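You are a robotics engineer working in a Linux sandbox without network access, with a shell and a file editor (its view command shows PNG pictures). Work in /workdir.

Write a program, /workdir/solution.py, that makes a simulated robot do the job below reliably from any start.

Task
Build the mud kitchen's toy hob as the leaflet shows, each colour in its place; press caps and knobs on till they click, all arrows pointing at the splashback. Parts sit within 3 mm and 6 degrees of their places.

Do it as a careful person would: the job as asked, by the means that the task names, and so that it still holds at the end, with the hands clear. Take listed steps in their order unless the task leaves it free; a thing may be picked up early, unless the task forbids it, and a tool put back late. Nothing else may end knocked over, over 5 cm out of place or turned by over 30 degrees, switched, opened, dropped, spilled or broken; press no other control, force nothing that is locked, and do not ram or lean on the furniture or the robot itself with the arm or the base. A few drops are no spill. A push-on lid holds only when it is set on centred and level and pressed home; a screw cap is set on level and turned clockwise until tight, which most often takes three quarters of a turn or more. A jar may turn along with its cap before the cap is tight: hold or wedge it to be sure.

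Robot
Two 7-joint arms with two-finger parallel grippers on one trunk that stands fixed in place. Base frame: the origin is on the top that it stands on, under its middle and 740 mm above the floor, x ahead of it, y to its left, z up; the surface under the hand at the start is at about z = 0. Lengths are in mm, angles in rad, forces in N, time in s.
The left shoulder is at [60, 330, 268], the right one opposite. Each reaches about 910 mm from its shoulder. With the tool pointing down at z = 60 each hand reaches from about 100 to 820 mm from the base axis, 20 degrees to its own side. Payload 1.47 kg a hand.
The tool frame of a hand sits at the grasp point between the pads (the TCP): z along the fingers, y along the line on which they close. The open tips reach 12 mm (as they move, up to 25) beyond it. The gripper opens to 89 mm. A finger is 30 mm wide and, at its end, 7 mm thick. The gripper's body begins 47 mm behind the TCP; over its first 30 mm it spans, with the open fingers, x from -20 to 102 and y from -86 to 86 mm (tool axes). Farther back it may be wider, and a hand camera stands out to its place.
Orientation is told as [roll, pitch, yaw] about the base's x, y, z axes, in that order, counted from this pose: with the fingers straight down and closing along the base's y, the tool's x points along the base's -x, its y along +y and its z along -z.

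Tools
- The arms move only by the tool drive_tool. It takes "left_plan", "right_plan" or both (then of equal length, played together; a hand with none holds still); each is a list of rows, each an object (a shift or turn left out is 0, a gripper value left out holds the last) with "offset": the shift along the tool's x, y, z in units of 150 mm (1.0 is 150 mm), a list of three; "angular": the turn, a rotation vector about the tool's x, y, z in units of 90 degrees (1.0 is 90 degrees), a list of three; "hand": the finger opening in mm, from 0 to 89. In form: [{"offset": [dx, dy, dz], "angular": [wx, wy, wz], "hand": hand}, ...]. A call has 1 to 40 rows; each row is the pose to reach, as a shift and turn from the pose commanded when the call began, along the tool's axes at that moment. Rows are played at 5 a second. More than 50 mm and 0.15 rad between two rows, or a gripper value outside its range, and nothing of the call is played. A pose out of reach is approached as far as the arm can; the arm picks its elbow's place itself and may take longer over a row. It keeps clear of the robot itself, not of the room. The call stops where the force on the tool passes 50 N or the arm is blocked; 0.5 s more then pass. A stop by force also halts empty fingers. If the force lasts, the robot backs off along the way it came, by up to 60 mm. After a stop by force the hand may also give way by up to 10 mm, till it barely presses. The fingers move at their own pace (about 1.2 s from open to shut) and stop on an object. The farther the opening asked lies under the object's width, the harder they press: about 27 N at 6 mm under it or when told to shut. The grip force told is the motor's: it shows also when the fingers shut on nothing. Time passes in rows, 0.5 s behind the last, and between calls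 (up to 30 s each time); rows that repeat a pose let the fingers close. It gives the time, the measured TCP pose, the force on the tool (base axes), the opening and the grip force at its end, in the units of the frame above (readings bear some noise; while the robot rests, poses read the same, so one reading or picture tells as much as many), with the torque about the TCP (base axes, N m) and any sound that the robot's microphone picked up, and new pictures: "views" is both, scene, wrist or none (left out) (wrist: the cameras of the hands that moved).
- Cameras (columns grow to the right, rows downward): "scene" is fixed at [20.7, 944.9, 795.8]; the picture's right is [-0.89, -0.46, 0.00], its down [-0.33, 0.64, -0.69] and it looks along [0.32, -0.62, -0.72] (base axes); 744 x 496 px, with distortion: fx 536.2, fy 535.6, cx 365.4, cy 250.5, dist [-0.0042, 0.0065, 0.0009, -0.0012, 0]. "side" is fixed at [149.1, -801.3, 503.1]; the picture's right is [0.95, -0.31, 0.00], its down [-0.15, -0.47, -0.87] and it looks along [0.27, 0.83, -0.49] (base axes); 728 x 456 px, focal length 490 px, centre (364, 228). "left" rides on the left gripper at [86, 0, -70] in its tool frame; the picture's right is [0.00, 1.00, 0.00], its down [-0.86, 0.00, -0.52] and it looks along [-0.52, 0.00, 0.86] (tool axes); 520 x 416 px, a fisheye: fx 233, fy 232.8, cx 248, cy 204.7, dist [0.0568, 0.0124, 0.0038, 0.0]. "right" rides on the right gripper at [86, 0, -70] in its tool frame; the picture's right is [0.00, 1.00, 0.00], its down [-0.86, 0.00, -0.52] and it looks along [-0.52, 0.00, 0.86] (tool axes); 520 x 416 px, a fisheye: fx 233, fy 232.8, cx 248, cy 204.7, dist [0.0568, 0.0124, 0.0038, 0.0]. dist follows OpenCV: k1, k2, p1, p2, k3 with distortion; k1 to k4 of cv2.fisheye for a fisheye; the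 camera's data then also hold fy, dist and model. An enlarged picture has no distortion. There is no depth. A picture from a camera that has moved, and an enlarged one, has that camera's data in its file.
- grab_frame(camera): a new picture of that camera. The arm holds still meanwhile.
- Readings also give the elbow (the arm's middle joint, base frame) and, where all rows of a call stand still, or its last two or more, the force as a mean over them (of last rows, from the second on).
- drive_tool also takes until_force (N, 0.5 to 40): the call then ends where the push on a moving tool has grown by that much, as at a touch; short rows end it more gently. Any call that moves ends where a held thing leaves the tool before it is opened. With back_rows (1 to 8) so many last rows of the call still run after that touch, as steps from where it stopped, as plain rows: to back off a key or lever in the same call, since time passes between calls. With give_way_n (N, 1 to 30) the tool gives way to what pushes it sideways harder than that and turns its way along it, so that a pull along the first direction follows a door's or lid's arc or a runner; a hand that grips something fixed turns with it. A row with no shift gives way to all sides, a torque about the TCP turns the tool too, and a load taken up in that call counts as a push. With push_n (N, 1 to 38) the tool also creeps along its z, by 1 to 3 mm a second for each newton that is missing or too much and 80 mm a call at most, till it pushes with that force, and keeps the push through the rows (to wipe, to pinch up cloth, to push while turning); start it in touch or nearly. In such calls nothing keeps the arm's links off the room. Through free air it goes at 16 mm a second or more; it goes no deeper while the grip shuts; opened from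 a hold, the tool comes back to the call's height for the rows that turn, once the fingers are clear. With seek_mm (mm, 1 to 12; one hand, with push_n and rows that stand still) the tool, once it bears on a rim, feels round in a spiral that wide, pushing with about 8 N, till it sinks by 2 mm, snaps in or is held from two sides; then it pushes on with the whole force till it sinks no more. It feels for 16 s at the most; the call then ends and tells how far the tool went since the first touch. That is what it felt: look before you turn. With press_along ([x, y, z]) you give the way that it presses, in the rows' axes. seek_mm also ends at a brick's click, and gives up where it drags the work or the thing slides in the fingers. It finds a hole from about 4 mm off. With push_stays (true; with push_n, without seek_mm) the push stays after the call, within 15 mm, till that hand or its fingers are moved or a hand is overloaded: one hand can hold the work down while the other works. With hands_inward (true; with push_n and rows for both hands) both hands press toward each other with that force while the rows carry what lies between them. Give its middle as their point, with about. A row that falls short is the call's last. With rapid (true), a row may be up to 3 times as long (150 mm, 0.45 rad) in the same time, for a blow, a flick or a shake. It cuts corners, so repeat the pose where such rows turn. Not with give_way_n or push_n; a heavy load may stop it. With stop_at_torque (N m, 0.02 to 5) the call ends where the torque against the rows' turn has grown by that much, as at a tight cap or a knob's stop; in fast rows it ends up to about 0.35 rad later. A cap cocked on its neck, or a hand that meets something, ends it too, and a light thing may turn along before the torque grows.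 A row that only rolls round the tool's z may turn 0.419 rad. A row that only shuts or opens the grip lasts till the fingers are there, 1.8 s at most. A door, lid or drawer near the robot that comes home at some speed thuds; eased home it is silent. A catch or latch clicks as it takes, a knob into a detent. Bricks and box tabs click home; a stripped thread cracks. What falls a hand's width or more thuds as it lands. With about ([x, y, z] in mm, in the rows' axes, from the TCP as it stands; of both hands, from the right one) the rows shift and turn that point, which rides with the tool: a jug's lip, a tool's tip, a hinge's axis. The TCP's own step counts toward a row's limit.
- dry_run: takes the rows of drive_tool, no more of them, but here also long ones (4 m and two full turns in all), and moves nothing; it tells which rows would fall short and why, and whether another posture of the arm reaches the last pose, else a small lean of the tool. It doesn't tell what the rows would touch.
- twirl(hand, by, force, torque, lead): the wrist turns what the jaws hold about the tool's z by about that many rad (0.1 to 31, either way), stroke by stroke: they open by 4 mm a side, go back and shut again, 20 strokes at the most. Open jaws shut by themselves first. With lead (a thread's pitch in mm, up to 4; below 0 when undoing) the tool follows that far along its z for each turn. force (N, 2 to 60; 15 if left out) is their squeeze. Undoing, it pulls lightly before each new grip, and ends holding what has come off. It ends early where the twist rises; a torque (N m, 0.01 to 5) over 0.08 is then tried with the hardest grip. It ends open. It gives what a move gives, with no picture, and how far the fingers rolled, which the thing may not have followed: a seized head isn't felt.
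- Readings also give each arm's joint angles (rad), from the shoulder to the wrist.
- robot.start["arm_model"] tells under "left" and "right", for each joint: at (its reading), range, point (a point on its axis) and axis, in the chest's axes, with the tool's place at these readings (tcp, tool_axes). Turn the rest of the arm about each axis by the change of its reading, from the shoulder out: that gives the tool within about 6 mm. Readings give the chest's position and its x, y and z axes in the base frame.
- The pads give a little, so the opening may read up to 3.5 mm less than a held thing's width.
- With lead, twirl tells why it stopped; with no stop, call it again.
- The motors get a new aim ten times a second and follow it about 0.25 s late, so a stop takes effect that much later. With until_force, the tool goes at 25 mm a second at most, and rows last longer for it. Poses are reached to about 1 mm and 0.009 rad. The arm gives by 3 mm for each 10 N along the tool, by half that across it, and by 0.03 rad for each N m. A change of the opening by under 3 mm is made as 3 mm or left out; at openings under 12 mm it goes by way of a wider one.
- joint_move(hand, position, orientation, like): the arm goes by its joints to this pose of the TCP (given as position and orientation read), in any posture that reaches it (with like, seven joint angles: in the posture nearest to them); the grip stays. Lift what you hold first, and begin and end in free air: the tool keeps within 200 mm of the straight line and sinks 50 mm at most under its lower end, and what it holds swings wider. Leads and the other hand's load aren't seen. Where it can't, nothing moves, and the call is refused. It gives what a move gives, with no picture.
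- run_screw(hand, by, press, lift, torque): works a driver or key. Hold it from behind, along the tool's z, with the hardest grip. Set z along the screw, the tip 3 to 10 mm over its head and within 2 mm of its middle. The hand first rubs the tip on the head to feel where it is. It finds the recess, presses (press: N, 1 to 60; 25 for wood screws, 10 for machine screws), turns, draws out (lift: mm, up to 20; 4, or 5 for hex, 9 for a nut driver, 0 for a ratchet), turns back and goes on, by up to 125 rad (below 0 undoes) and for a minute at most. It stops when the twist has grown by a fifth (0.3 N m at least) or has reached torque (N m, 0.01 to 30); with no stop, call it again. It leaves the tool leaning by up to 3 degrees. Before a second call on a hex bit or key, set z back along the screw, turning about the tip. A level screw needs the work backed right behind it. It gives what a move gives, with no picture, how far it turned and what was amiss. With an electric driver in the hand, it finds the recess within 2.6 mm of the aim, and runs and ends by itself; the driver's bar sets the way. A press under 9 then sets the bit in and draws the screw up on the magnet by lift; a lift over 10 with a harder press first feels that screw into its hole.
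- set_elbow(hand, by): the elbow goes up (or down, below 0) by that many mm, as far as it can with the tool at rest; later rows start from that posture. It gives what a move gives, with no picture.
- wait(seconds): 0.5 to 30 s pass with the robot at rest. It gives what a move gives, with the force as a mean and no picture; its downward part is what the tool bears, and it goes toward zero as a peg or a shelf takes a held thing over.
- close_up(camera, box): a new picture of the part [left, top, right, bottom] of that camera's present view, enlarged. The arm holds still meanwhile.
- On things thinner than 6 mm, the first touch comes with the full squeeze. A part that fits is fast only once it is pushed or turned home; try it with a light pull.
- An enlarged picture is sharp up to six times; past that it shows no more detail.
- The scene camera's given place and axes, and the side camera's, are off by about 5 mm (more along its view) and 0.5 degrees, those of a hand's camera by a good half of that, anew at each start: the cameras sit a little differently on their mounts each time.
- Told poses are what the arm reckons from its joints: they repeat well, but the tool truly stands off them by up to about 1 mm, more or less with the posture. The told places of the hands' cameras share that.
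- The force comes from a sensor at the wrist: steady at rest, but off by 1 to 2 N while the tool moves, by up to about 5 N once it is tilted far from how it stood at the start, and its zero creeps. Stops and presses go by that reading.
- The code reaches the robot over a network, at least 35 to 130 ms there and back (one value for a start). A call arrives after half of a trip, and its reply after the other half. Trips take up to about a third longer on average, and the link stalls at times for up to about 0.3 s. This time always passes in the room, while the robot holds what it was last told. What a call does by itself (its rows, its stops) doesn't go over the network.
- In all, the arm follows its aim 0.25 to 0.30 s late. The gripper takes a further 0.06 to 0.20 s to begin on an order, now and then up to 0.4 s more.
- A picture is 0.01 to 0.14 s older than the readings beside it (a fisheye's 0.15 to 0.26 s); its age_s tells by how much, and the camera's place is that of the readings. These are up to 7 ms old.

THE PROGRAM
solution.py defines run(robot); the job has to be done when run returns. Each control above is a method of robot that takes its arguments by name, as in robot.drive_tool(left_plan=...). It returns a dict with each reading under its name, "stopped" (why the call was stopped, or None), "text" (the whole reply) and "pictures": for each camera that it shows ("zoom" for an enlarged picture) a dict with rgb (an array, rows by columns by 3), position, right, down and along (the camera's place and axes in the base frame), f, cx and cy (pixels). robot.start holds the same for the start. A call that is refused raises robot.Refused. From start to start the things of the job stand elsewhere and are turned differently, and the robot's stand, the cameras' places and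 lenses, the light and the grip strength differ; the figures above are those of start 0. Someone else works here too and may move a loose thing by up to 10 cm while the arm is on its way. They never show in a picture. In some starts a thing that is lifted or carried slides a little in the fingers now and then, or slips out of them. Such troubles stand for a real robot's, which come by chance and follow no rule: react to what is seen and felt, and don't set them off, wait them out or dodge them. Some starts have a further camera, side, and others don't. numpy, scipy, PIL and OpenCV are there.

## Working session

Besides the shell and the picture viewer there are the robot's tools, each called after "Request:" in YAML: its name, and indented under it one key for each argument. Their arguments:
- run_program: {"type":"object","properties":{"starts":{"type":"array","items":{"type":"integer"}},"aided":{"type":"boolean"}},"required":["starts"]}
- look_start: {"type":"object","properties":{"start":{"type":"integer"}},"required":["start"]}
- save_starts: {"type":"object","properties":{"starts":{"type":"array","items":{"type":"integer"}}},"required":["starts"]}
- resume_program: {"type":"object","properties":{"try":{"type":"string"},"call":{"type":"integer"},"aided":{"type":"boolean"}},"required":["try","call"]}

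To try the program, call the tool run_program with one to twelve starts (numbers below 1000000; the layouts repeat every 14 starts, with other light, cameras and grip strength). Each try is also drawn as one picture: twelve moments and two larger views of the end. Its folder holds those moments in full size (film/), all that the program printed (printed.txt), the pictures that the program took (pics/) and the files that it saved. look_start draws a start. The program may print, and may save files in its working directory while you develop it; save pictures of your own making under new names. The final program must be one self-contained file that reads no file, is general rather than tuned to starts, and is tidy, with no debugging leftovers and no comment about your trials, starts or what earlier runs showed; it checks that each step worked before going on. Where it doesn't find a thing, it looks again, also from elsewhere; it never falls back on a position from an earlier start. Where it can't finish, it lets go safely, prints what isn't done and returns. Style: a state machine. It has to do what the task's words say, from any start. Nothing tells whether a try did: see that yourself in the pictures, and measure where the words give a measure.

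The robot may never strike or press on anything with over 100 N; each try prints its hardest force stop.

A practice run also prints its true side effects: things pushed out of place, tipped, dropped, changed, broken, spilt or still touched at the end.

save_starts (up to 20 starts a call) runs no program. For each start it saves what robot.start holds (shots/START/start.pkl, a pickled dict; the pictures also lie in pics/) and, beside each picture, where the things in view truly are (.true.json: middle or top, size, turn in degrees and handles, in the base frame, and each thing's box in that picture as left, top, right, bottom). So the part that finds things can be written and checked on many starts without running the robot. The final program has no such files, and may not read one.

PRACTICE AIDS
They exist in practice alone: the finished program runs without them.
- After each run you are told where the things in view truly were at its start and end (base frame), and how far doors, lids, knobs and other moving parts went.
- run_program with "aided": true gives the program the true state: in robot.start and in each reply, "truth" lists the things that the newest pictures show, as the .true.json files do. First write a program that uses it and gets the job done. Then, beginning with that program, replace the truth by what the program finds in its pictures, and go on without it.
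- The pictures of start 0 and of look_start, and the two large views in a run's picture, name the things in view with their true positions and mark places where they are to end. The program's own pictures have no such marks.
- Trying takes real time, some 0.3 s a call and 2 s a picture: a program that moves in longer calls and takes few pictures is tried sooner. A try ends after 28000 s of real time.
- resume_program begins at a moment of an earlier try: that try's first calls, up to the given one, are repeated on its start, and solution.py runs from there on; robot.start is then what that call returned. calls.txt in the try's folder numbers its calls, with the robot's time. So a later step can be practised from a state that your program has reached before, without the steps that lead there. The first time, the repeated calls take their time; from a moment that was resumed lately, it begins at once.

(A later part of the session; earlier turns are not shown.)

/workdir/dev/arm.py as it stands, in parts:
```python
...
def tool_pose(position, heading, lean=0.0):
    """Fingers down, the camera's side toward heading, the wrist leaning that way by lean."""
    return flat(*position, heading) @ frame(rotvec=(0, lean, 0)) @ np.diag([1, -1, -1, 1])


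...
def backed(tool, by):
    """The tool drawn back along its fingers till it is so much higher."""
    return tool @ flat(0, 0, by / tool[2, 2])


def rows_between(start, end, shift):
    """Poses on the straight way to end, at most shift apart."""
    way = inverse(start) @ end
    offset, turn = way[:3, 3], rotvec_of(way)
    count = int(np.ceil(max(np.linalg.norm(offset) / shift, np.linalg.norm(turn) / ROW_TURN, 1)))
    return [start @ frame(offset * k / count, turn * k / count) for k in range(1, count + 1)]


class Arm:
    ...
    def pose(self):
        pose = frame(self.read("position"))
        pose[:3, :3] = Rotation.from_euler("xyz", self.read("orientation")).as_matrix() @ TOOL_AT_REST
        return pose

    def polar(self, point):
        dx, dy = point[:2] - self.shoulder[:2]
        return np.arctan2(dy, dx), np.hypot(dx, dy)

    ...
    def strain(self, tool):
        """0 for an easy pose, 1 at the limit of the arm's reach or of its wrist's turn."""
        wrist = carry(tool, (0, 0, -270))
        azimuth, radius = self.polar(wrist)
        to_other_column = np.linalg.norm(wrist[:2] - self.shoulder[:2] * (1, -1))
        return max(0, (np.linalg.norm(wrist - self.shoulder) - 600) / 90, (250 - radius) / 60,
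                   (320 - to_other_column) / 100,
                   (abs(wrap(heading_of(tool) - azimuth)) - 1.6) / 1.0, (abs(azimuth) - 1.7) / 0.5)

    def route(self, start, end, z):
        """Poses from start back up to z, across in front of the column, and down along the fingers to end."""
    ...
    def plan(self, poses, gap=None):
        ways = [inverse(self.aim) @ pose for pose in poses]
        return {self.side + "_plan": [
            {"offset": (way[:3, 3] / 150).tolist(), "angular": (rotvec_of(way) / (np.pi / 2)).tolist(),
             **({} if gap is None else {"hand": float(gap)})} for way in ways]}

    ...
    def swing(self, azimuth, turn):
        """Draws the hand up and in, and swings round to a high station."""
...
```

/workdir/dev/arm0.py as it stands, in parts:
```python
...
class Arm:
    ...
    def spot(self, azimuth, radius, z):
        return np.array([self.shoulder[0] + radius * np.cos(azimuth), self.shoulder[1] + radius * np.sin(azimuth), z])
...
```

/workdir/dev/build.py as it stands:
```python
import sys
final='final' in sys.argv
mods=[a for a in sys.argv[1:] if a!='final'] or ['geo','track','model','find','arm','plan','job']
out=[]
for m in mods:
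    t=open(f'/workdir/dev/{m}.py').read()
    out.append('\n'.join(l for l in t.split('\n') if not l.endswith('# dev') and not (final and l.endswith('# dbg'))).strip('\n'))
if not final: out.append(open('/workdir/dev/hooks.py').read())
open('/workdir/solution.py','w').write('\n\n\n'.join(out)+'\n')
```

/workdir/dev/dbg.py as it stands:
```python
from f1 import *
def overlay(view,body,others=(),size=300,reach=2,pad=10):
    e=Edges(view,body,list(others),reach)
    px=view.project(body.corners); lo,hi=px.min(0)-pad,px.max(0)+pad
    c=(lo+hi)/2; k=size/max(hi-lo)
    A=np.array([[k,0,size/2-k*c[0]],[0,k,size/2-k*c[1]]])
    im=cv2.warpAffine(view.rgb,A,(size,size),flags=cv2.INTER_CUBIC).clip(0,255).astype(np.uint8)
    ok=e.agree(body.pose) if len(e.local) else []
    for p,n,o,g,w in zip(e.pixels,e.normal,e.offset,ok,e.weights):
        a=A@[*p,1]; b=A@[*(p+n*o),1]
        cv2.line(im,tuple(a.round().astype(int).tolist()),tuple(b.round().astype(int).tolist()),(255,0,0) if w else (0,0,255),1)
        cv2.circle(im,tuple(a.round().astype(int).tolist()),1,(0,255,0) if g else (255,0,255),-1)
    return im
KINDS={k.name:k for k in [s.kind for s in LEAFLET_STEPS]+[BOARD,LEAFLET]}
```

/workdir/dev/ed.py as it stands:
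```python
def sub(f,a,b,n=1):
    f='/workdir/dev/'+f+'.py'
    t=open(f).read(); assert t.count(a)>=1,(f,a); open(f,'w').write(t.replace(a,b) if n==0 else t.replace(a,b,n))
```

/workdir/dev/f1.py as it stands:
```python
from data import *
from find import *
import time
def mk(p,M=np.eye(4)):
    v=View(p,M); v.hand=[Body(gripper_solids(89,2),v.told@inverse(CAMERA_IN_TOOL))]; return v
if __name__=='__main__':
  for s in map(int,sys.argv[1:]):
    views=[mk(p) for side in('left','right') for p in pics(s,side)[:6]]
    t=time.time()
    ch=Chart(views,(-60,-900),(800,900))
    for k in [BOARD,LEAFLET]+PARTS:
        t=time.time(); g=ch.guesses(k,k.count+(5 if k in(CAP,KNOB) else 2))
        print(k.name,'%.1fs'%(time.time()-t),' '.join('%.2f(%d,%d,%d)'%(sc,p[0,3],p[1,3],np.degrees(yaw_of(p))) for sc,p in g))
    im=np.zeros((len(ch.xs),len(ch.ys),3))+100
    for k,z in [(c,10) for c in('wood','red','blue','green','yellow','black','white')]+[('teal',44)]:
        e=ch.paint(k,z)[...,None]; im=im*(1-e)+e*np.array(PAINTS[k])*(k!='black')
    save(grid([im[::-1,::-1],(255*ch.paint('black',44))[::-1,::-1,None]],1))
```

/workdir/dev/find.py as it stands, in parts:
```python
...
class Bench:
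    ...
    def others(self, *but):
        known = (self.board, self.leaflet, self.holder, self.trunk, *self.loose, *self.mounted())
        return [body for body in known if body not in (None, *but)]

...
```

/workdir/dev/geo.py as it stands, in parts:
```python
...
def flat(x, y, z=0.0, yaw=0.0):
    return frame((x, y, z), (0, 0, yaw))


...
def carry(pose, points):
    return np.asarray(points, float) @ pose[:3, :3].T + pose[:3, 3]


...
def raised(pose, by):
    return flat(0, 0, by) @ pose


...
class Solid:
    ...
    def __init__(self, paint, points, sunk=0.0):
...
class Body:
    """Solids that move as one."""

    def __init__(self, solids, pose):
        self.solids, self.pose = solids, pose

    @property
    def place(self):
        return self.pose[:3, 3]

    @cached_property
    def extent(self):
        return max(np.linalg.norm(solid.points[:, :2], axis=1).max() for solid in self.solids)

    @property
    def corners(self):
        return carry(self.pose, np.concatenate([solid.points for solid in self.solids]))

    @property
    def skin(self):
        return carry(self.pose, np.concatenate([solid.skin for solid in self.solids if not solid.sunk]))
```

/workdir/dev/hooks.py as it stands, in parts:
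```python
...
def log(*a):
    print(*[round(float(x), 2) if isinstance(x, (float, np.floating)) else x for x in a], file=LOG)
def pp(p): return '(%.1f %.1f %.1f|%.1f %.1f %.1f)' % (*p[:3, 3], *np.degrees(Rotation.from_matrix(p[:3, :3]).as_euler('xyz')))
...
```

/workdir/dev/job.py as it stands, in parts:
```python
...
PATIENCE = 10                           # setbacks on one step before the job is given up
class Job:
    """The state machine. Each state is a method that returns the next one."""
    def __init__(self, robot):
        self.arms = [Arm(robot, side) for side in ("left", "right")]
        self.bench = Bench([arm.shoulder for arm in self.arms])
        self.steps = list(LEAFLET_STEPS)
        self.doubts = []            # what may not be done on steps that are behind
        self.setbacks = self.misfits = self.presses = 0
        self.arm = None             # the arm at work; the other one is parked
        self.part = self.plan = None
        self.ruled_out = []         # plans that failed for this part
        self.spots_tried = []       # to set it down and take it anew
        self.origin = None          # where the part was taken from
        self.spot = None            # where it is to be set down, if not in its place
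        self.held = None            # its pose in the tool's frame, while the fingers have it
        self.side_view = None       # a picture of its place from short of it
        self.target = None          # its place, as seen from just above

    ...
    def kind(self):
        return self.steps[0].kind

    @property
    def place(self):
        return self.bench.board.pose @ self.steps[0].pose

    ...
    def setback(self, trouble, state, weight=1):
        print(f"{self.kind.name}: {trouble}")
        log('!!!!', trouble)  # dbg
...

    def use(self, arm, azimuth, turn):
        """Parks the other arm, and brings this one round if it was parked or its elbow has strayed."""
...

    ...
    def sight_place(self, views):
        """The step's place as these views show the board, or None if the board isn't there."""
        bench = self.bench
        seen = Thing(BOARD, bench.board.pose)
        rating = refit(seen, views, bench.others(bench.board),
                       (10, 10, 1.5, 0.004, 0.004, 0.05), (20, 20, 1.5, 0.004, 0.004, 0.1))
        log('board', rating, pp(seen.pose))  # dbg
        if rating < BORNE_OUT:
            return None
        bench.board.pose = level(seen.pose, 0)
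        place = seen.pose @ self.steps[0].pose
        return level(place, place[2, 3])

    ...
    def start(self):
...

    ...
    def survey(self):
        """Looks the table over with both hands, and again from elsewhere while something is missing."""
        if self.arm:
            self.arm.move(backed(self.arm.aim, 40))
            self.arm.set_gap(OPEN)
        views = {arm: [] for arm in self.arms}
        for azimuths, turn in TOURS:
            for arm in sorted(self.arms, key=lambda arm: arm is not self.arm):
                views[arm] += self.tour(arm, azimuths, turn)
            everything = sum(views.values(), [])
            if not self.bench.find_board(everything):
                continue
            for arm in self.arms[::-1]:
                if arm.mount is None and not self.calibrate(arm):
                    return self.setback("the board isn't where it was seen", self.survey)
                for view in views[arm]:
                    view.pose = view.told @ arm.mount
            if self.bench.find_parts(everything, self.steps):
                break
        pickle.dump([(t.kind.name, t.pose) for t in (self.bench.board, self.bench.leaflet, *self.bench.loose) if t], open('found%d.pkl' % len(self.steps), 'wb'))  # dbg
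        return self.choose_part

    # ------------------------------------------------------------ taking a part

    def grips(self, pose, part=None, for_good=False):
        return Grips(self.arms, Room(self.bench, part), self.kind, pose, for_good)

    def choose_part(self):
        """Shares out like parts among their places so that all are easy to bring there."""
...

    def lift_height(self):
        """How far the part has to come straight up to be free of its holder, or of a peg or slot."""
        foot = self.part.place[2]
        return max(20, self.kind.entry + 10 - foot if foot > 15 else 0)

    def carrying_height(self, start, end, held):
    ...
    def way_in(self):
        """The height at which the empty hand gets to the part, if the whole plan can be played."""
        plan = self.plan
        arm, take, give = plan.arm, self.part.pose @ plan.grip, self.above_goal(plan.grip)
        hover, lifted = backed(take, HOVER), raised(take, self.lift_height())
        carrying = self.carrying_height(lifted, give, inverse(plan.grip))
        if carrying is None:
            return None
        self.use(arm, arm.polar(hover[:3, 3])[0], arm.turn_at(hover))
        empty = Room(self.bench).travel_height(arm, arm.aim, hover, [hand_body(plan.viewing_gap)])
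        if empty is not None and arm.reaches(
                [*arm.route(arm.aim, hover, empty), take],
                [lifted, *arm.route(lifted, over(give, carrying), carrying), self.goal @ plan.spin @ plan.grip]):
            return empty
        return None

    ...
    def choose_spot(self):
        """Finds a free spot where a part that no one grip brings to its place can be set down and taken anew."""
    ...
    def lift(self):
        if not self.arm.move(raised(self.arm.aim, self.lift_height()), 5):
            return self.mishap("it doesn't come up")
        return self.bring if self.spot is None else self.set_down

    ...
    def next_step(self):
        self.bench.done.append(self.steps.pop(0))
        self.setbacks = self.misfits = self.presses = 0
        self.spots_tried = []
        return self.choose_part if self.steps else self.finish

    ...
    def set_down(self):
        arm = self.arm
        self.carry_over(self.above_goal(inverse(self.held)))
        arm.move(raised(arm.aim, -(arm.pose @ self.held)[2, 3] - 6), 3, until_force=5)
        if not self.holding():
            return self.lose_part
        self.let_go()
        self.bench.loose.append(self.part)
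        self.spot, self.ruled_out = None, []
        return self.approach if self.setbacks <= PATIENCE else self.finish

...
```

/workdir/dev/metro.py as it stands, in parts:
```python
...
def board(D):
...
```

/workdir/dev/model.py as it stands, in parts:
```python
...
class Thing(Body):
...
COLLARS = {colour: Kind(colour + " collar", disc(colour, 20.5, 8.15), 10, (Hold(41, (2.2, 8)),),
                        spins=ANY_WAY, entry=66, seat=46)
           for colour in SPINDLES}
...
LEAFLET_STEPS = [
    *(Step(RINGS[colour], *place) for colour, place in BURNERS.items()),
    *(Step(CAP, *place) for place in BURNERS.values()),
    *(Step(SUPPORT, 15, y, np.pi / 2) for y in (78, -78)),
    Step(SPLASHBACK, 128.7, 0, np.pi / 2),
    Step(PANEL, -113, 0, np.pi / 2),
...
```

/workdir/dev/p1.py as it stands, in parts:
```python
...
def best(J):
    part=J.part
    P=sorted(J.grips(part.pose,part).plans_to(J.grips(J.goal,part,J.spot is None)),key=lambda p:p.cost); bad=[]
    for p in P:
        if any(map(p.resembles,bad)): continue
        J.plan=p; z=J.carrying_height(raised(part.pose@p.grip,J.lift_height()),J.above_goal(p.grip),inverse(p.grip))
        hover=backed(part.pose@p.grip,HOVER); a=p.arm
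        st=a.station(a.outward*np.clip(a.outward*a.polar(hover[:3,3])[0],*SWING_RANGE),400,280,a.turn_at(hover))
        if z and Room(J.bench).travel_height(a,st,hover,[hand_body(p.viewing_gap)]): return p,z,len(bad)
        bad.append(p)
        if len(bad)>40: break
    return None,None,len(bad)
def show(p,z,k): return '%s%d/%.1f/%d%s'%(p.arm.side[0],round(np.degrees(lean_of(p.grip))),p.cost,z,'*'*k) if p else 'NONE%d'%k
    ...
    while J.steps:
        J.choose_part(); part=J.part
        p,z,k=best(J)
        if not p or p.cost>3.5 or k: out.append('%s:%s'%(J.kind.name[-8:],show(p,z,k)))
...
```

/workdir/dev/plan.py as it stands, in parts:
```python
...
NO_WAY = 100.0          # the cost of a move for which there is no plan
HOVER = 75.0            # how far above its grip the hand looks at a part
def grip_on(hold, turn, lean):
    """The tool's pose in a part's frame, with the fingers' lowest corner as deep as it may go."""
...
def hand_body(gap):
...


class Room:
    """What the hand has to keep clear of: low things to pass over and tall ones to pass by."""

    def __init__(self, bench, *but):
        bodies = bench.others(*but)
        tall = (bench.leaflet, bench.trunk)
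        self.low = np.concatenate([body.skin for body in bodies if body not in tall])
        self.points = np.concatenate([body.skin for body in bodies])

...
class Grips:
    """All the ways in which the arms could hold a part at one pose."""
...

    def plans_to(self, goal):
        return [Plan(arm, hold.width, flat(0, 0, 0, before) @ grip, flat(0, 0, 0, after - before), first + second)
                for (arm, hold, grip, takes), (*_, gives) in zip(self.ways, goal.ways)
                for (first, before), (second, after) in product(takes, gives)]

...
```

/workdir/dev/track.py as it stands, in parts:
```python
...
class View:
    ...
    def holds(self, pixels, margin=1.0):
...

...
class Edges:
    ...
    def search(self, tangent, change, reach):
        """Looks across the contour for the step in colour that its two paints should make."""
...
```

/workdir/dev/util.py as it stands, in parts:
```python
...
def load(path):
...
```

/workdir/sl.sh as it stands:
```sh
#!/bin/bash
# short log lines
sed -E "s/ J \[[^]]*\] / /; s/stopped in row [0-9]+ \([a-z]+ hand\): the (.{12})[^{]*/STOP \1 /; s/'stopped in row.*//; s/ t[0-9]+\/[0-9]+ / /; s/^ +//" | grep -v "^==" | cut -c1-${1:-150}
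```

```bash
cd /workdir && ./sum.sh 017; L=runs/017_start281/log.txt; n=$(grep -n "doesn't come up" $L | cut -d: -f1); sed -n "$((n-14)),$((n+3))p" $L | ./sl.sh 200; n=$(grep -n "##### green collar" $L | head -1| cut -d: -f1); sed -n "$n,\$p" $L | grep -v "drive\|joint" | ./sl.sh 200 | head -40
```

```text
017_start281 t1197/1320 min ratings {'look': 0.88, 'board': 0.36, 'in': 0.79, 'check': 0.71} press T17 T9 T1 T14
  266:cap right hand out of reach, approached as far as the arm can: row 3 (row 3: the arm would mee
  268:cap right hand out of reach, approached as far as the arm can: row 1 (row 1: the arm would mee
  269:cap: it doesn't come up
  277:cap: the board isn't where it was seen
  731:green collar: no way to bring it to its place
  787:green collar: no way to bring it to its place
  847:green collar: no way to bring it to its place
017_start285 t1034/1270 min ratings {'look': 0.82, 'board': 0.76, 'in': 0.71, 'check': 0.73} press T16 T15 T14 T16 T17 T0 T16 T13
  408:pan support slid 0.94 (-2.6 -0.4 -0.7|-0.1 0.0 0.1)
  490:splashback seek [-0.8, 0.7, -6.7]
  780:knob seek [-0.9, -0.1, -7.6]
  863:knob plan right lean -0.0 turns -76.08 -116.95 1.86 5
#177 dry every row is in reach
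plan right lean 24.0 turns 3.57 -93.52 4.11 3
#178 drive r n16  [78.7, -209.1, 105.8] F [-0.4, 0.3, 0.3] g 59.8 0.1  
look 0.94 (74.2 -247.3 0.0|0.0 0.0 3.9) (0.2 0.4 0.0|0.0 0.0 0.0)
#181 drive r n6  [76.7, -222.4, 75.7] F [-0.4, 0.0, 0.5] g 50.0 0.1  
#182 drive r n11 {'until_force': 8} [75.0, -242.7, 31.2] F [-0.2, 0.1, 0.4] g 50.0 0.1  
#183 drive r n1  [74.9, -242.7, 31.2] F [-0.2, 0.0, 0.8] g 38.1 24.4  
#184 drive r n6  [75.0, -242.9, 38.7] F [-0.1, 0.2, 0.2] g 38.1 24.0  
right hand out of reach, approached as far as the arm can: row 3 (row 3: the arm would meet the robot's body; short by 4.0 mm and 0.0 rad)
#185 drive r n3  [75.0, -243.0, 38.7] F [0.0, 0.1, 0.2] g 38.1 24.4  
right hand out of reach, approached as far as the arm can: row 1 (row 1: the arm would meet the robot's body; short by 15.0 mm and 0.0 rad)
!!!! it doesn't come up
#186 drive r n20  [110.5, -34.2, 230.3] F [-0.2, 0.1, 0.3] g 38.1 23.6  
#188 drive r n11  [110.6, -34.4, 229.8] F [-0.1, 0.0, 0.2] g 38.1 24.1  
##### green collar (140.2 -275.4 0.0|0.0 0.0 3.1)
spot 7.15 (410.0 -384.5 0.0|0.0 0.0 0.0)
#437 dry right hand would fall short: row 11, 12 (row 11: the arm would meet the robot's body; short by 63.0 mm and 0.0 rad; another posture of the arm reaches
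#438 dry right hand would fall short: row 11, 12, 13 (row 11: the arm would meet the robot's body; short by 63.0 mm and 0.0 rad; another posture of the arm rea
#439 dry right hand would fall short: row 11, 12, 13 (row 11: the arm would meet the robot's body; short by 63.0 mm and 0.0 rad; another posture of the arm rea
#440 dry right hand would fall short: row 11, 12 (row 11: the arm would meet the robot's body; short by 63.0 mm and 0.0 rad; another posture of the arm reaches
#441 dry right hand would fall short: row 11, 12 (row 11: the arm would meet the robot's body; short by 63.0 mm and 0.0 rad; another posture of the arm reaches
spot 7.15 (290.0 -414.5 0.0|0.0 0.0 0.0)
#442 dry right hand would fall short: row 11, 12 (row 11: the arm would meet the robot's body; short by 63.0 mm and 0.0 rad; another posture of the arm reaches
#443 dry right hand would fall short: row 11, 12 (row 11: the arm would meet the robot's body; short by 63.0 mm and 0.0 rad; another posture of the arm reaches
#444 dry right hand would fall short: row 11, 12, 13 (row 11: the arm would meet the robot's body; short by 63.0 mm and 0.0 rad; another posture of the arm rea
#445 dry right hand would fall short: row 11, 12 (row 11: the arm would meet the robot's body; short by 63.0 mm and 0.0 rad; another posture of the arm reaches
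#451 dry left hand would fall short: row 13, 14, 15 (row 13: the arm would meet the robot's body; short by 33.0 mm and 0.0 rad; another posture of the arm reac
spot 7.22 (470.0 -414.5 0.0|0.0 0.0 0.0)
#456 dry right hand would fall short: row 15, 16, 17 (row 15: the arm would meet the robot's body; short by 61.0 mm and 0.0 rad; another posture of the arm rea
#457 dry right hand would fall short: row 15, 16, 17 (row 15: the arm would meet the robot's body; short by 61.0 mm and 0.0 rad; another posture of the arm rea
#458 dry right hand would fall short: row 15, 16, 17, 31, 32, 33, 34 (row 15: the arm would meet the robot's body; short by 61.0 mm and 0.0 rad; another postur
#459 dry right hand would fall short: row 15, 16, 26, 27, 28, 29 (row 15: the arm would meet the robot's body; short by 61.0 mm and 0.0 rad; another posture of
#460 dry right hand would fall short: row 15, 16 (row 15: the arm would meet the robot's body; short by 61.0 mm and 0.0 rad; another posture of the arm reaches
#465 dry left hand would fall short: row 13, 14, 15 (row 13: the arm would meet the robot's body; short by 33.0 mm and 0.0 rad; another posture of the arm reac
#466 dry left hand would fall short: row 13, 14 (row 13: the arm would meet the robot's body; short by 33.0 mm and 0.0 rad; another posture of the arm reaches 
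spot 7.27 (230.0 95.5 0.0|0.0 0.0 0.0)
#471 dry right hand would fall short: row 15, 16 (row 15: the arm would meet the robot's body; short by 64.0 mm and 0.0 rad; another posture of the arm reaches
#472 dry right hand would fall short: row 15, 16, 17 (row 15: the arm would meet the robot's body; short by 64.0 mm and 0.0 rad; another posture of the arm rea
#473 dry right hand would fall short: row 15, 16, 24, 25, 26 (row 15: the arm would meet the robot's body; short by 64.0 mm and 0.0 rad; another posture of the
#478 dry left hand would fall short: row 13, 14, 15 (row 13: the arm would meet the robot's body; short by 33.0 mm and 0.0 rad; another posture of the arm reac
#479 dry left hand would fall short: row 13, 14, 22, 23, 24, 25 (row 13: the arm would meet the robot's body; short by 33.0 mm and 0.0 rad; another posture of 
#480 dry left hand would fall short: row 13, 14, 15 (row 13: the arm would meet the robot's body; short by 33.0 mm and 0.0 rad; another posture of the arm reac
#481 dry left hand would fall short: row 13, 14 (row 13: the arm would meet the robot's body; short by 33.0 mm and 0.0 rad; another posture of the arm reaches 
!!!! no way to bring it to its place
find board [0.21, 0.23, 0.28, 0.82] (343.0 -144.3 0.0|0.0 0.0 -179.0)
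knob (326.2 -339.3 0.0|0.0 0.0 -91.5) 0.9
knob (182.9 162.9 0.0|0.0 0.0 43.2) 0.86
green collar (140.3 -275.4 0.0|0.0 0.0 -4.6) 0.84
knob (135.2 -399.9 0.0|0.0 0.0 164.0) 0.8
knob (255.9 325.1 0.0|0.0 0.0 39.2) 0.77
##### green collar (140.3 -275.4 0.0|0.0 0.0 -4.6)
spot 7.25 (380.0 -414.3 0.0|0.0 0.0 0.0)
#512 dry right hand would fall short: row 12, 13, 14 (row 12: the arm would meet the robot's body; short by 66.0 mm and 0.0 rad; another posture of the arm rea
#513 dry right hand would fall short: row 12, 13, 14 (row 12: the arm would meet the robot's body; short by 66.0 mm and 0.0 rad; another posture of the arm rea
```

```bash
cd /workdir && cat > dev/e6.py <<'E'
def run(robot):
    J=Job(robot); J.start()
    import pickle
    out={}
    R=J.arms[1]; L=J.arms[0]
    leans=(-48,-36,-24,-12,0,12,24,36,48)
    for arm,az,rs in ((R,35,(80,100,130,160)),(L,35,(100,140,180)),(L,90,(80,120,160))):
        for t in range(-150,181,30):
            for r in rs:
                p=R.shoulder[:2]+r*np.array([np.cos(np.radians(az)),np.sin(np.radians(az))])
                a=arm.polar(p)[0]
                if r==rs[0]:
                    J.use(arm,a,np.radians(t)); arm.swing(a,np.radians(t))
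                for l in leans:
                    take=tool_pose((*p,0),a+np.radians(t))
                    take=flat(*p,0,a+np.radians(t))@grip_on(COLLARS['red'].holds[0],0,np.radians(l))
                    hover=backed(take,HOVER)
                    poses=[*arm.route(arm.aim,hover,150),*rows_between(hover,take,25),raised(take,20)]
                    poses=poses[::-int(np.ceil(len(poses)/40))][::-1]
                    txt=robot.dry_run(**arm.plan(poses,53))['text']
                    out[arm.side,az,t,r,l]=(txt,len(poses),take,arm.strain(take))
    pickle.dump(out,open('dry.pkl','wb'))
E
python3 dev/build.py geo track model find arm plan job e6
```

```text
(no output)
```

Request:
run_program:
  starts: [0]
  aided: true

```text
start 0: the program ran to its end; ended at 190 s after 1126 calls; force stops 0; side effects: none; picture: runs/018_start0/film.png
truly, at the start (base frame, mm): toy hob board middle [398.0, 143.0, 33.0], turned -89.0 degrees; red burner ring middle [515.0, -74.0, 7.0], turned -99.0 degrees; blue burner ring middle [587.0, 360.0, 7.0], turned 123.0 degrees; yellow burner ring middle [316.0, 686.0, 7.0], turned 176.0 degrees; green burner ring middle [258.0, -141.0, 7.0], turned 122.0 degrees; black pan support middle [450.0, 485.0, 24.0], turned -91.0 degrees; black pan support middle [403.0, -193.0, 24.0], turned -91.0 degrees; white knob panel middle [391.0, 583.0, 6.0], turned 1.0 degrees; red knob collar middle [195.0, -345.0, 4.0], turned -157.0 degrees; blue knob collar middle [92.0, 432.0, 4.0], turned 141.0 degrees; yellow knob collar middle [225.0, 445.0, 4.0], turned 143.0 degrees; green knob collar middle [123.0, -59.0, 4.0], turned 145.0 degrees; teal splashback middle [454.0, -337.0, 41.0], turned 17.0 degrees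; black burner cap middle [208.0, 237.0, 7.0], turned -101.0 degrees; black burner cap middle [209.0, 42.0, 7.0], turned -87.0 degrees; black burner cap middle [310.0, -57.0, 7.0], turned -96.0 degrees
truly, at the end (base frame, mm): toy hob board middle [398.0, 143.0, 33.0], turned -89.0 degrees; red burner ring middle [515.0, -74.0, 7.0], turned -99.0 degrees; blue burner ring middle [587.0, 360.0, 7.0], turned 123.0 degrees; yellow burner ring middle [316.0, 686.0, 7.0], turned 176.0 degrees; green burner ring middle [258.0, -141.0, 7.0], turned 122.0 degrees; black pan support middle [450.0, 485.0, 24.0], turned -91.0 degrees; black pan support middle [403.0, -193.0, 24.0], turned -91.0 degrees; white knob panel middle [391.0, 583.0, 6.0], turned 1.0 degrees; red knob collar middle [195.0, -345.0, 4.0], turned -157.0 degrees; blue knob collar middle [92.0, 432.0, 4.0], turned 141.0 degrees; yellow knob collar middle [225.0, 445.0, 4.0], turned 143.0 degrees; green knob collar middle [123.0, -59.0, 4.0], turned 145.0 degrees; teal splashback middle [454.0, -337.0, 41.0], turned 17.0 degrees; black burner cap middle [208.0, 237.0, 7.0], turned -101.0 degrees; black burner cap middle [209.0, 42.0, 7.0], turned -87.0 degrees; black burner cap middle [310.0, -57.0, 7.0], turned -96.0 degrees
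```

```bash
cd /workdir && python3 dev/build.py && python3 - <<'E'
import pickle,re
D=pickle.load(open('runs/018_start0/dry.pkl','rb'))
keys=sorted({(k[0],k[1]) for k in D},reverse=True)
for s,az in keys:
    rs=sorted({k[3] for k in D if k[:2]==(s,az)})
    print(s,az,'r=',rs,'(leans -48..48; # ok, b body, x other; lower-case/. if my strain>=1)')
    for t in range(-150,181,30):
        row=[]
        for r in rs:
            c=''
            for l in (-48,-36,-24,-12,0,12,24,36,48):
                txt,n,take,st=D[s,az,t,r,l]
                ok='fall short' not in txt
                c+=('#' if st<1 else '+') if ok else (('B' if 'body' in txt else 'X') if st<1 else '.')
            row.append(c)
        print('%5d'%t,'  '.join(row))
print(D['right',35,0,100,36][0]); print(D['right',35,0,100,24][0])
E
```

```text
right 35 r= [80, 100, 130, 160] (leans -48..48; # ok, b body, x other; lower-case/. if my strain>=1)
 -150 .........  +........  +++......  ++++.....
 -120 .........  .........  ++B......  ++##....B
  -90 ........B  .B.....BB  BB.....BB  ###...B##
  -60 .......BB  .......BB  ......BB#  B....####
  -30 .......BB  ......BBB  .....+###  .....####
    0 ......XB#  ......###  .....+###  .....####
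   30 .......BB  ......BB#  .....+###  .....####
   60 .......BB  .......BB  ......B##  B....####
   90 ........B  .B.....BB  BB.....BB  ##B...###
  120 .........  .........  +.B......  ++##....B
  150 .........  .........  +++......  ++++.....
  180 .........  .........  .........  ..+......
left 90 r= [80, 120, 160] (leans -48..48; # ok, b body, x other; lower-case/. if my strain>=1)
 -150 .......BB  .....+#BB  ....++BBB
 -120 ........B  .......BB  ....++BBB
  -90 B.......B  B.......B  ##+++++#B
  -60 B........  ##+......  ###++....
  -30 BB.......  ##B......  ###++....
    0 #X.......  B#B......  B##+.....
   30 BB.......  BBX......  BB#++....
   60 B........  BB.......  BBB++....
   90 B.......B  B.......B  B#+++++##
  120 ........B  .......##  ....++###
  150 .......BB  .....+###  ....++###
  180 .........  .........  ....++...
left 35 r= [100, 140, 180] (leans -48..48; # ok, b body, x other; lower-case/. if my strain>=1)
 -150 ........B  ........B  ...++++#B
 -120 .........  .X#+.....  .X##+....
  -90 BB.......  ###......  ####+....
  -60 #B.......  ###......  ####.....
  -30 #B.......  ###......  ####.....
    0 BB.......  ##+......  ###++....
   30 B........  B........  B#++++X..
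   60 .........  .....+#X.  ....+##X.
   90 .......BB  .....+###  ....+####
  120 ......+##  .....+###  ....+####
  150 .......B#  .....+###  ....+####
  180 .........  .....+++.  ....+++++
every row is in reach
every row is in reach
```

```bash
cd /workdir/dev && cat > m9.py <<'E'
from dbg import *
from job import *
import pickle,re
D=pickle.load(open('../runs/018_start0/dry.pkl','rb'))
col=np.array([60,-330.])
rows=[]
for k,(txt,n,take,st) in D.items():
    if st>=1.3: continue
    ok='fall short' not in txt
    if not ok and 'body' not in txt: continue
    if not ok:
        r=int(re.search(r'row (\d+)',txt).group(1))
        if r<n-5: continue
    rows.append((ok,take,k))
print(len(rows),sum(r[0] for r in rows))
ok=np.array([r[0] for r in rows])
def score(f):
    th=np.unique(f); e=[((f>t)!=ok).sum() for t in th]; return min(e),th[np.argmin(e)].round(1)
res=[]
for s in (0,-30,-50,-70,-100,-130,-160,-200):
  for w in (0,20,40,60,80):
    for x in ((0,),(0,40),(0,86),(-30,40),(-30,86)):
        pts=np.array([(0,a*w,s) for a in (-1,1)]+[(b,0,min(s,-70)) for b in x])
        f=np.array([min(np.linalg.norm(carry(p,pts)[:,:2]-col,axis=1).min() for p in (t,raised(t,20))) for _,t,_ in rows])
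        res.append((score(f),s,w,x))
res.sort(key=lambda r:r[0][0]); print(*res[:6],sep='\n')
hand=hand_body(53).corners
res=[]
for z0 in (0,40,60,80,100,120,150):
    f=np.array([min(np.linalg.norm(q[q[:,2]>z0,:2]-col,axis=1).min() for p in (t,raised(t,20)) for q in [carry(p,hand)]) for _,t,_ in rows]); res.append((score(f),z0))
print(res)
E
python3 m9.py
```

```text
282 185
((np.int64(13), np.float64(121.7)), -50, 40, (0, 40))
((np.int64(14), np.float64(111.9)), -30, 40, (0, 40))
((np.int64(14), np.float64(121.3)), -70, 40, (-30, 40))
((np.int64(15), np.float64(126.9)), -50, 20, (0, 40))
((np.int64(16), np.float64(111.9)), -30, 40, (0,))
((np.int64(16), np.float64(111.9)), -30, 40, (-30, 40))
[((np.int64(20), np.float64(69.9)), 0), ((np.int64(20), np.float64(77.2)), 40), ((np.int64(27), np.float64(77.5)), 60), ((np.int64(29), np.float64(79.5)), 80), ((np.int64(40), np.float64(79.5)), 100), ((np.int64(49), np.float64(106.2)), 120), ((np.int64(59), np.float64(108.7)), 150)]
```

```bash
cd /workdir/dev && python3 - <<'E'
from ed import sub
sub('arm','''        """0 for an easy pose, 1 at the limit of the arm's reach or of its wrist's turn."""
        wrist = carry(tool, (0, 0, -270))
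        azimuth, radius = self.polar(wrist)
        to_other_column = np.linalg.norm(wrist[:2] - self.shoulder[:2] * (1, -1))
        return max(0, (np.linalg.norm(wrist - self.shoulder) - 600) / 90, (250 - radius) / 60,
                   (320 - to_other_column) / 100,
''','''        """0 for an easy pose, 1 at the limit of the arm's reach, of its wrist's turn or of the room by a column."""
        wrist, *knuckles = carry(tool, ((0, 0, -270), (0, -40, -50), (0, 40, -50)))
        azimuth, radius = self.polar(wrist)
        columns = self.shoulder[:2] * np.array([(1, 1), (1, -1)])
        to_columns = min(np.linalg.norm(knuckle[:2] - columns, axis=1).min() for knuckle in knuckles)
        return max(0, (np.linalg.norm(wrist - self.shoulder) - 600) / 90, (250 - radius) / 60,
                   (320 - np.linalg.norm(wrist[:2] - columns[1])) / 100, (150 - to_columns) / 40,
''')
sub('plan','''    def __init__(self, bench, *but):
        bodies = bench.others(*but)
''','''    def __init__(self, bench, *but, extra=()):
        bodies = [*bench.others(*but), *extra]
''')
sub('plan','''    def plans_to(self, goal):''','''    @property
    def least_cost(self):
        return min((cost for *_, spins in self.ways for cost, _ in spins), default=NO_WAY)

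    def plans_to(self, goal):''')
sub('job','''    def lift_height(self):
        """How far the part has to come straight up to be free of its holder, or of a peg or slot."""
        foot = self.part.place[2]
        return max(20, self.kind.entry + 10 - foot if foot > 15 else 0)
''','''    def lifted(self, tool):
        """The tool's pose with the part free of the table or its holder, or straight off a peg or slot."""
        foot = self.part.place[2]
        return backed(tool, 20) if foot < 15 else raised(tool, max(self.kind.entry + 10 - foot, 20))
''')
sub('job','''raised(take, self.lift_height())''','''self.lifted(take)''')
sub('job','''raised(self.arm.aim, self.lift_height())''','''self.lifted(self.arm.aim)''')
sub('p1','''raised(part.pose@p.grip,J.lift_height())''','''J.lifted(part.pose@p.grip)''')
sub('job','''        self.steps = list(LEAFLET_STEPS)
''','''        self.steps = list(LEAFLET_STEPS)
        self.step = self.steps[0]   # the step whose part is in hand: the first, unless a corner is being cleared
''')
sub('job','''        return self.steps[0].kind
''','''        return self.step.kind
''')
sub('job','''self.bench.board.pose @ self.steps[0].pose''','''self.bench.board.pose @ self.step.pose''')
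sub('job','''seen.pose @ self.steps[0].pose''','''seen.pose @ self.step.pose''')
sub('job','''  # dbg
        return self.choose_part

    # ------------------------------------------------------------ taking a part

    def grips(self, pose, part=None, for_good=False):
        return Grips(self.arms, Room(self.bench, part), self.kind, pose, for_good)
''','''  # dbg
        return self.clear_corner

    # ------------------------------------------------------------ taking a part

    def grips(self, pose, part=None, for_good=False):
        return Grips(self.arms, Room(self.bench, part), self.kind, pose, for_good)

    def hemmed_in(self, part, coming):
        """Whether a loose part will be hard to take, and harder than now, once the coming one is on."""
        def cost(*extra):
            return Grips(self.arms, Room(self.bench, part, extra=extra), part.kind, part.pose, False).least_cost

        return (part.kind is not coming.kind and np.linalg.norm(coming.skin - part.place, axis=1).min() < 130
                and (later := cost(coming)) > 2.5 and later > cost() + 0.5)

    def clear_corner(self):
        """Moves a part of a later step to a free spot if this step would hem it in."""
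        self.step = self.steps[0]
        if self.bench.board is None:
            return self.setback("the board doesn't show", self.survey, weight=6)
        coming = Thing(self.kind, self.place)
        for part in self.bench.loose:
            if self.setbacks < 4 and len(self.spots_tried) < 3 and self.hemmed_in(part, coming):
                self.part, self.step = part, next(step for step in self.steps if step.kind is part.kind)
                log('#####', self.kind.name, pp(self.part.pose), 'cornered')  # dbg
                return self.choose_spot
        return self.choose_part
''')
sub('job','''        return self.choose_part if self.steps else self.finish''','''        return self.clear_corner if self.steps else self.finish''')
sub('job','''        return self.approach if self.setbacks <= PATIENCE else self.finish''','''        if self.setbacks > PATIENCE:
            return self.finish
        return self.approach if self.step is self.steps[0] else self.clear_corner''')
sub('p1','''        J.choose_part(); part=J.part
''','''        while J.clear_corner()==J.choose_spot:
            part=J.part; out.append('CLEAR %s %s before %s'%(part.kind.name,part.place[:2].round(),J.steps[0].kind.name)); J.choose_spot()
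            p,z,k=best(J); out.append(show(p,z,k)); part.pose=J.spot@p.spin; J.spot=None
        J.choose_part(); part=J.part
''')
E
cd ..; python3 dev/build.py; (python3 dev/p1.py 1 3 6 0 8 & python3 dev/p1.py 5 13 10 11 12; wait) 2>&1 | tail -20
```

```text
1 91s cap:r24/4.0/107 CLEAR green collar [ 140. -275.] before pan support r24/3.6/106
3 73s 
6 59s lue ring:r-12/4.5/109
0 66s 
8 56s 
5 152s knob:NONE0 [156. 385.] spot [290. 448.] 89s l24/3.0/119 l12/1.7/129
13 61s knob:l12/3.6/138
10 71s w collar:l24/3.6/117
11 61s 
12 53s 
```

Request:
run_program:
  starts: [295,282,284,287,289]

```text
start 295: the program ran to its end; ended at 1205 s after 720 calls; force stops 0; side effects: none; picture: runs/019_start295/film.png
truly, at the start (base frame, mm): toy hob board middle [343.0, -144.0, 33.0], turned 91.0 degrees; red burner ring middle [564.0, -315.0, 7.0], turned -145.0 degrees; blue burner ring middle [539.0, -26.0, 7.0], turned 11.0 degrees; yellow burner ring middle [528.0, 114.0, 7.0], turned -89.0 degrees; green burner ring middle [587.0, -440.0, 7.0], turned -47.0 degrees; black pan support middle [431.0, 225.0, 24.0], turned -91.0 degrees; black pan support middle [443.0, -501.0, 24.0], turned -88.0 degrees; white knob panel middle [471.0, 333.0, 6.0], turned 4.0 degrees; red knob collar middle [235.0, -444.0, 4.0], turned -160.0 degrees; blue knob collar middle [273.0, 264.0, 4.0], turned -167.0 degrees; yellow knob collar middle [85.0, -51.0, 4.0], turned 20.0 degrees; green knob collar middle [140.0, -276.0, 4.0], turned 1.0 degrees; teal splashback middle [445.0, -625.0, 41.0], turned -11.0 degrees; black burner cap middle [269.0, 105.0, 7.0], turned -126.0 degrees; black burner cap middle [74.0, -248.0, 7.0], turned -71.0 degrees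; black burner cap middle [402.0, -387.0, 7.0], turned -71.0 degrees
truly, at the end (base frame, mm): toy hob board middle [343.0, -144.0, 33.0], turned 91.0 degrees; red burner ring middle [376.0, -221.0, 41.0], turned -125.0 degrees; blue burner ring middle [283.0, -222.0, 41.0], turned -16.0 degrees; yellow burner ring middle [280.0, -66.0, 41.0], turned -99.0 degrees; green burner ring middle [373.0, -66.0, 41.0], turned 0.0 degrees; black pan support middle [327.0, -66.0, 49.0], turned -89.0 degrees; black pan support middle [328.0, -222.0, 49.0], turned 91.0 degrees; white knob panel middle [456.0, -143.0, 40.0], turned -89.0 degrees; red knob collar middle [458.0, -249.0, 50.0], turned -130.0 degrees; blue knob collar middle [456.0, -178.0, 50.0], turned 123.0 degrees; yellow knob collar middle [455.0, -105.0, 50.0], turned 38.0 degrees; green knob collar middle [454.0, -33.0, 50.0], turned -104.0 degrees; teal splashback middle [214.0, -145.0, 55.0], turned 91.0 degrees; black burner cap middle [280.0, -67.0, 56.0], turned -142.0 degrees; black burner cap middle [283.0, -223.0, 54.0], turned -128.0 degrees; black burner cap middle [375.0, -221.0, 54.0], turned 9.0 degrees
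yellow ring: it doesn't sit true
yellow ring: it lies otherwise than it was seen
cap: it doesn't sit true
cap: it lies otherwise than it was seen
cap: it lies otherwise than it was seen
cap: it lies otherwise than it was seen
cap: the fingers didn't get round it
cap: it lies otherwise than it was seen
cap: it lies otherwise than it was seen
cap: it lies otherwise than it was seen
cap: not where it was seen
cap: it lies otherwise than it was seen
knob: it lies otherwise than it was seen
The hob is built.

start 282: the program ran to its end; ended at 1242 s after 732 calls; force stops 0; side effects: none; picture: runs/019_start282/film.png
truly, at the start (base frame, mm): toy hob board middle [391.0, -35.0, 33.0], turned -89.0 degrees; red burner ring middle [76.0, -135.0, 7.0], turned -50.0 degrees; blue burner ring middle [338.0, 252.0, 7.0], turned 176.0 degrees; yellow burner ring middle [517.0, 176.0, 7.0], turned -85.0 degrees; green burner ring middle [458.0, -264.0, 7.0], turned 94.0 degrees; black pan support middle [552.0, 307.0, 24.0], turned 71.0 degrees; black pan support middle [540.0, -394.0, 24.0], turned -95.0 degrees; white knob panel middle [382.0, 471.0, 6.0], turned 0.0 degrees; red knob collar middle [154.0, -558.0, 4.0], turned -35.0 degrees; blue knob collar middle [159.0, -6.0, 4.0], turned -172.0 degrees; yellow knob collar middle [174.0, 149.0, 4.0], turned -1.0 degrees; green knob collar middle [265.0, -411.0, 4.0], turned 127.0 degrees; teal splashback middle [483.0, -514.0, 41.0], turned -12.0 degrees; black burner cap middle [265.0, 171.0, 7.0], turned -78.0 degrees; black burner cap middle [296.0, -252.0, 7.0], turned -38.0 degrees; black burner cap middle [385.0, -334.0, 7.0], turned 153.0 degrees
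truly, at the end (base frame, mm): toy hob board middle [391.0, -35.0, 33.0], turned -89.0 degrees; red burner ring middle [359.0, 43.0, 41.0], turned -46.0 degrees; blue burner ring middle [451.0, 44.0, 41.0], turned 154.0 degrees; yellow burner ring middle [454.0, -112.0, 41.0], turned -57.0 degrees; green burner ring middle [362.0, -113.0, 41.0], turned 166.0 degrees; black pan support middle [405.0, 43.0, 49.0], turned -89.0 degrees; black pan support middle [408.0, -112.0, 49.0], turned -89.0 degrees; white knob panel middle [279.0, -37.0, 40.0], turned -89.0 degrees; red knob collar middle [277.0, 71.0, 50.0], turned 61.0 degrees; blue knob collar middle [278.0, 0.0, 50.0], turned 119.0 degrees; yellow knob collar middle [278.0, -73.0, 50.0], turned 55.0 degrees; green knob collar middle [280.0, -145.0, 50.0], turned 156.0 degrees; teal splashback middle [520.0, -34.0, 55.0], turned 91.0 degrees; black burner cap middle [359.0, 42.0, 54.0], turned -96.0 degrees; black burner cap middle [362.0, -114.0, 54.0], turned -67.0 degrees; black burner cap middle [454.0, -112.0, 56.0], turned -175.0 degrees
red ring: the fingers didn't get round it
splashback: it isn't level over its place
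knob panel: it slipped out of the fingers
red collar: the fingers didn't get round it
red collar: not where it was seen
The hob is built.

start 284: the program ran to its end; ended at 754 s after 330 calls; force stops 0; side effects: none; picture: runs/019_start284/film.png
truly, at the start (base frame, mm): toy hob board middle [333.0, -9.0, 33.0], turned -89.0 degrees; red burner ring middle [470.0, -222.0, 7.0], turned -90.0 degrees; blue burner ring middle [361.0, 232.0, 7.0], turned -78.0 degrees; yellow burner ring middle [441.0, 222.0, 7.0], turned -95.0 degrees; green burner ring middle [353.0, -233.0, 7.0], turned -90.0 degrees; black pan support middle [425.0, 340.0, 24.0], turned -87.0 degrees; black pan support middle [400.0, -335.0, 24.0], turned -89.0 degrees; white knob panel middle [256.0, 406.0, 6.0], turned -93.0 degrees; red knob collar middle [161.0, -358.0, 4.0], turned 15.0 degrees; blue knob collar middle [400.0, 513.0, 4.0], turned -78.0 degrees; yellow knob collar middle [102.0, 118.0, 4.0], turned -59.0 degrees; green knob collar middle [412.0, -518.0, 4.0], turned -146.0 degrees; teal splashback middle [335.0, -445.0, 41.0], turned 0.0 degrees; black burner cap middle [229.0, 208.0, 7.0], turned 131.0 degrees; black burner cap middle [149.0, -131.0, 7.0], turned -172.0 degrees; black burner cap middle [281.0, -215.0, 7.0], turned -94.0 degrees
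truly, at the end (base frame, mm): toy hob board middle [290.0, -110.0, 33.0], turned -97.0 degrees; red burner ring middle [269.0, -28.0, 41.0], turned 8.0 degrees; blue burner ring middle [360.0, -40.0, 41.0], turned -92.0 degrees; yellow burner ring middle [341.0, -195.0, 41.0], turned -143.0 degrees; green burner ring middle [341.0, -301.0, 7.0], turned -82.0 degrees; black pan support middle [425.0, 340.0, 24.0], turned -87.0 degrees; black pan support middle [400.0, -335.0, 24.0], turned -89.0 degrees; white knob panel middle [256.0, 406.0, 6.0], turned -93.0 degrees; red knob collar middle [161.0, -358.0, 4.0], turned 15.0 degrees; blue knob collar middle [400.0, 513.0, 4.0], turned -78.0 degrees; yellow knob collar middle [102.0, 118.0, 4.0], turned -59.0 degrees; green knob collar middle [412.0, -518.0, 4.0], turned -146.0 degrees; teal splashback middle [335.0, -445.0, 41.0], turned 0.0 degrees; black burner cap middle [229.0, 208.0, 7.0], turned 131.0 degrees; black burner cap middle [122.0, -130.0, 7.0], turned -175.0 degrees; black burner cap middle [267.0, -287.0, 7.0], turned -85.0 degrees
blue ring: it doesn't go down
blue ring: the board isn't where it was seen
blue ring: it doesn't go down
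blue ring: the board isn't where it was seen
blue ring: it doesn't go down
blue ring: the board isn't where it was seen
yellow ring: it slipped out of the fingers
green ring: no way to bring it to its place
green ring: no way to bring it to its place
green ring: no way to bring it to its place
Not done: 1 x green ring not on; 4 x cap not on; 2 x pan support not on; 1 x splashback not on; 1 x knob panel not on; 1 x red collar not on; 1 x blue collar not on; 1 x yellow collar not on; 1 x green collar not on; 4 x knob not on.

start 287: the program ran to its end; ended at 975 s after 477 calls; force stops 0; side effects: none; picture: runs/019_start287/film.png
truly, at the start (base frame, mm): toy hob board middle [410.0, -259.0, 33.0], turned -87.0 degrees; red burner ring middle [507.0, -489.0, 7.0], turned -91.0 degrees; blue burner ring middle [196.0, -214.0, 7.0], turned 177.0 degrees; yellow burner ring middle [512.0, -32.0, 7.0], turned -95.0 degrees; green burner ring middle [374.0, -485.0, 7.0], turned -75.0 degrees; black pan support middle [445.0, 85.0, 24.0], turned -94.0 degrees; black pan support middle [483.0, -601.0, 24.0], turned -85.0 degrees; white knob panel middle [473.0, 190.0, 6.0], turned 180.0 degrees; red knob collar middle [149.0, -557.0, 4.0], turned 77.0 degrees; blue knob collar middle [281.0, 216.0, 4.0], turned 129.0 degrees; yellow knob collar middle [251.0, 142.0, 4.0], turned 90.0 degrees; green knob collar middle [151.0, -406.0, 4.0], turned -168.0 degrees; teal splashback middle [464.0, -706.0, 41.0], turned -4.0 degrees; black burner cap middle [109.0, -105.0, 7.0], turned 37.0 degrees; black burner cap middle [136.0, -468.0, 7.0], turned 93.0 degrees; black burner cap middle [227.0, -475.0, 7.0], turned -116.0 degrees
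truly, at the end (base frame, mm): toy hob board middle [334.0, -288.0, 33.0], turned -83.0 degrees; red burner ring middle [295.0, -215.0, 41.0], turned 10.0 degrees; blue burner ring middle [386.0, -204.0, 41.0], turned 148.0 degrees; yellow burner ring middle [405.0, -358.0, 41.0], turned -158.0 degrees; green burner ring middle [314.0, -370.0, 41.0], turned -48.0 degrees; black pan support middle [340.0, -210.0, 49.0], turned -83.0 degrees; black pan support middle [359.0, -363.0, 49.0], turned -83.0 degrees; white knob panel middle [473.0, 190.0, 6.0], turned 180.0 degrees; red knob collar middle [149.0, -557.0, 4.0], turned 77.0 degrees; blue knob collar middle [281.0, 216.0, 4.0], turned 129.0 degrees; yellow knob collar middle [251.0, 142.0, 4.0], turned 90.0 degrees; green knob collar middle [151.0, -406.0, 4.0], turned -168.0 degrees; teal splashback middle [463.0, -280.0, 62.0], turned 97.0 degrees; black burner cap middle [294.0, -215.0, 54.0], turned -22.0 degrees; black burner cap middle [313.0, -370.0, 54.0], turned 175.0 degrees; black burner cap middle [404.0, -358.0, 54.0], turned -64.0 degrees
splashback: it doesn't sit true
splashback: it doesn't go down
splashback: it doesn't go down
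splashback: the board isn't where it was seen
splashback: it doesn't go down
splashback: it lies otherwise than it was seen
splashback: it lies otherwise than it was seen
splashback: the board isn't where it was seen
splashback: it doesn't go down
splashback: the board isn't where it was seen
splashback: it doesn't sit true
Not done: 1 x splashback not on; 1 x knob panel not on; 1 x red collar not on; 1 x blue collar not on; 1 x yellow collar not on; 1 x green collar not on; 4 x knob not on.

start 289: the program ran to its end; ended at 1237 s after 760 calls; force stops 0; side effects: none; picture: runs/019_start289/film.png
truly, at the start (base frame, mm): toy hob board middle [372.0, 56.0, 33.0], turned -90.0 degrees; red burner ring middle [476.0, -163.0, 7.0], turned -93.0 degrees; blue burner ring middle [420.0, 287.0, 7.0], turned -110.0 degrees; yellow burner ring middle [532.0, 286.0, 7.0], turned -85.0 degrees; green burner ring middle [364.0, -164.0, 7.0], turned 146.0 degrees; black pan support middle [498.0, 399.0, 24.0], turned -91.0 degrees; black pan support middle [539.0, -287.0, 24.0], turned -92.0 degrees; white knob panel middle [328.0, 534.0, 6.0], turned -11.0 degrees; red knob collar middle [451.0, -509.0, 4.0], turned 113.0 degrees; blue knob collar middle [183.0, 170.0, 4.0], turned 60.0 degrees; yellow knob collar middle [106.0, 196.0, 4.0], turned -91.0 degrees; green knob collar middle [181.0, -356.0, 4.0], turned 147.0 degrees; teal splashback middle [380.0, -402.0, 41.0], turned 2.0 degrees; black burner cap middle [243.0, 264.0, 7.0], turned -101.0 degrees; black burner cap middle [146.0, -106.0, 7.0], turned 25.0 degrees; black burner cap middle [285.0, -165.0, 7.0], turned 175.0 degrees
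truly, at the end (base frame, mm): toy hob board middle [406.0, 39.0, 33.0], turned -90.0 degrees; red burner ring middle [375.0, 117.0, 41.0], turned -54.0 degrees; blue burner ring middle [467.0, 118.0, 41.0], turned 166.0 degrees; yellow burner ring middle [468.0, -38.0, 41.0], turned -42.0 degrees; green burner ring middle [375.0, -39.0, 41.0], turned 176.0 degrees; black pan support middle [421.0, 117.0, 49.0], turned 90.0 degrees; black pan support middle [422.0, -38.0, 49.0], turned -90.0 degrees; white knob panel middle [293.0, 39.0, 40.0], turned -90.0 degrees; red knob collar middle [293.0, 148.0, 50.0], turned 139.0 degrees; blue knob collar middle [293.0, 75.0, 50.0], turned 115.0 degrees; yellow knob collar middle [293.0, 3.0, 50.0], turned -45.0 degrees; green knob collar middle [293.0, -68.0, 50.0], turned -115.0 degrees; teal splashback middle [534.0, 41.0, 55.0], turned 90.0 degrees; black burner cap middle [375.0, 117.0, 56.0], turned -106.0 degrees; black burner cap middle [375.0, -39.0, 54.0], turned 3.0 degrees; black burner cap middle [467.0, -38.0, 54.0], turned -148.0 degrees
red ring: the board isn't where it was seen
cap: it doesn't sit true
cap: it lies otherwise than it was seen
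cap: it lies otherwise than it was seen
cap: not where it was seen
green collar: it slipped out of the fingers
green collar: it lies otherwise than it was seen
green collar: no way to bring it to its place
green collar: it lies otherwise than it was seen
green collar: it isn't level over its place
The hob is built.
```

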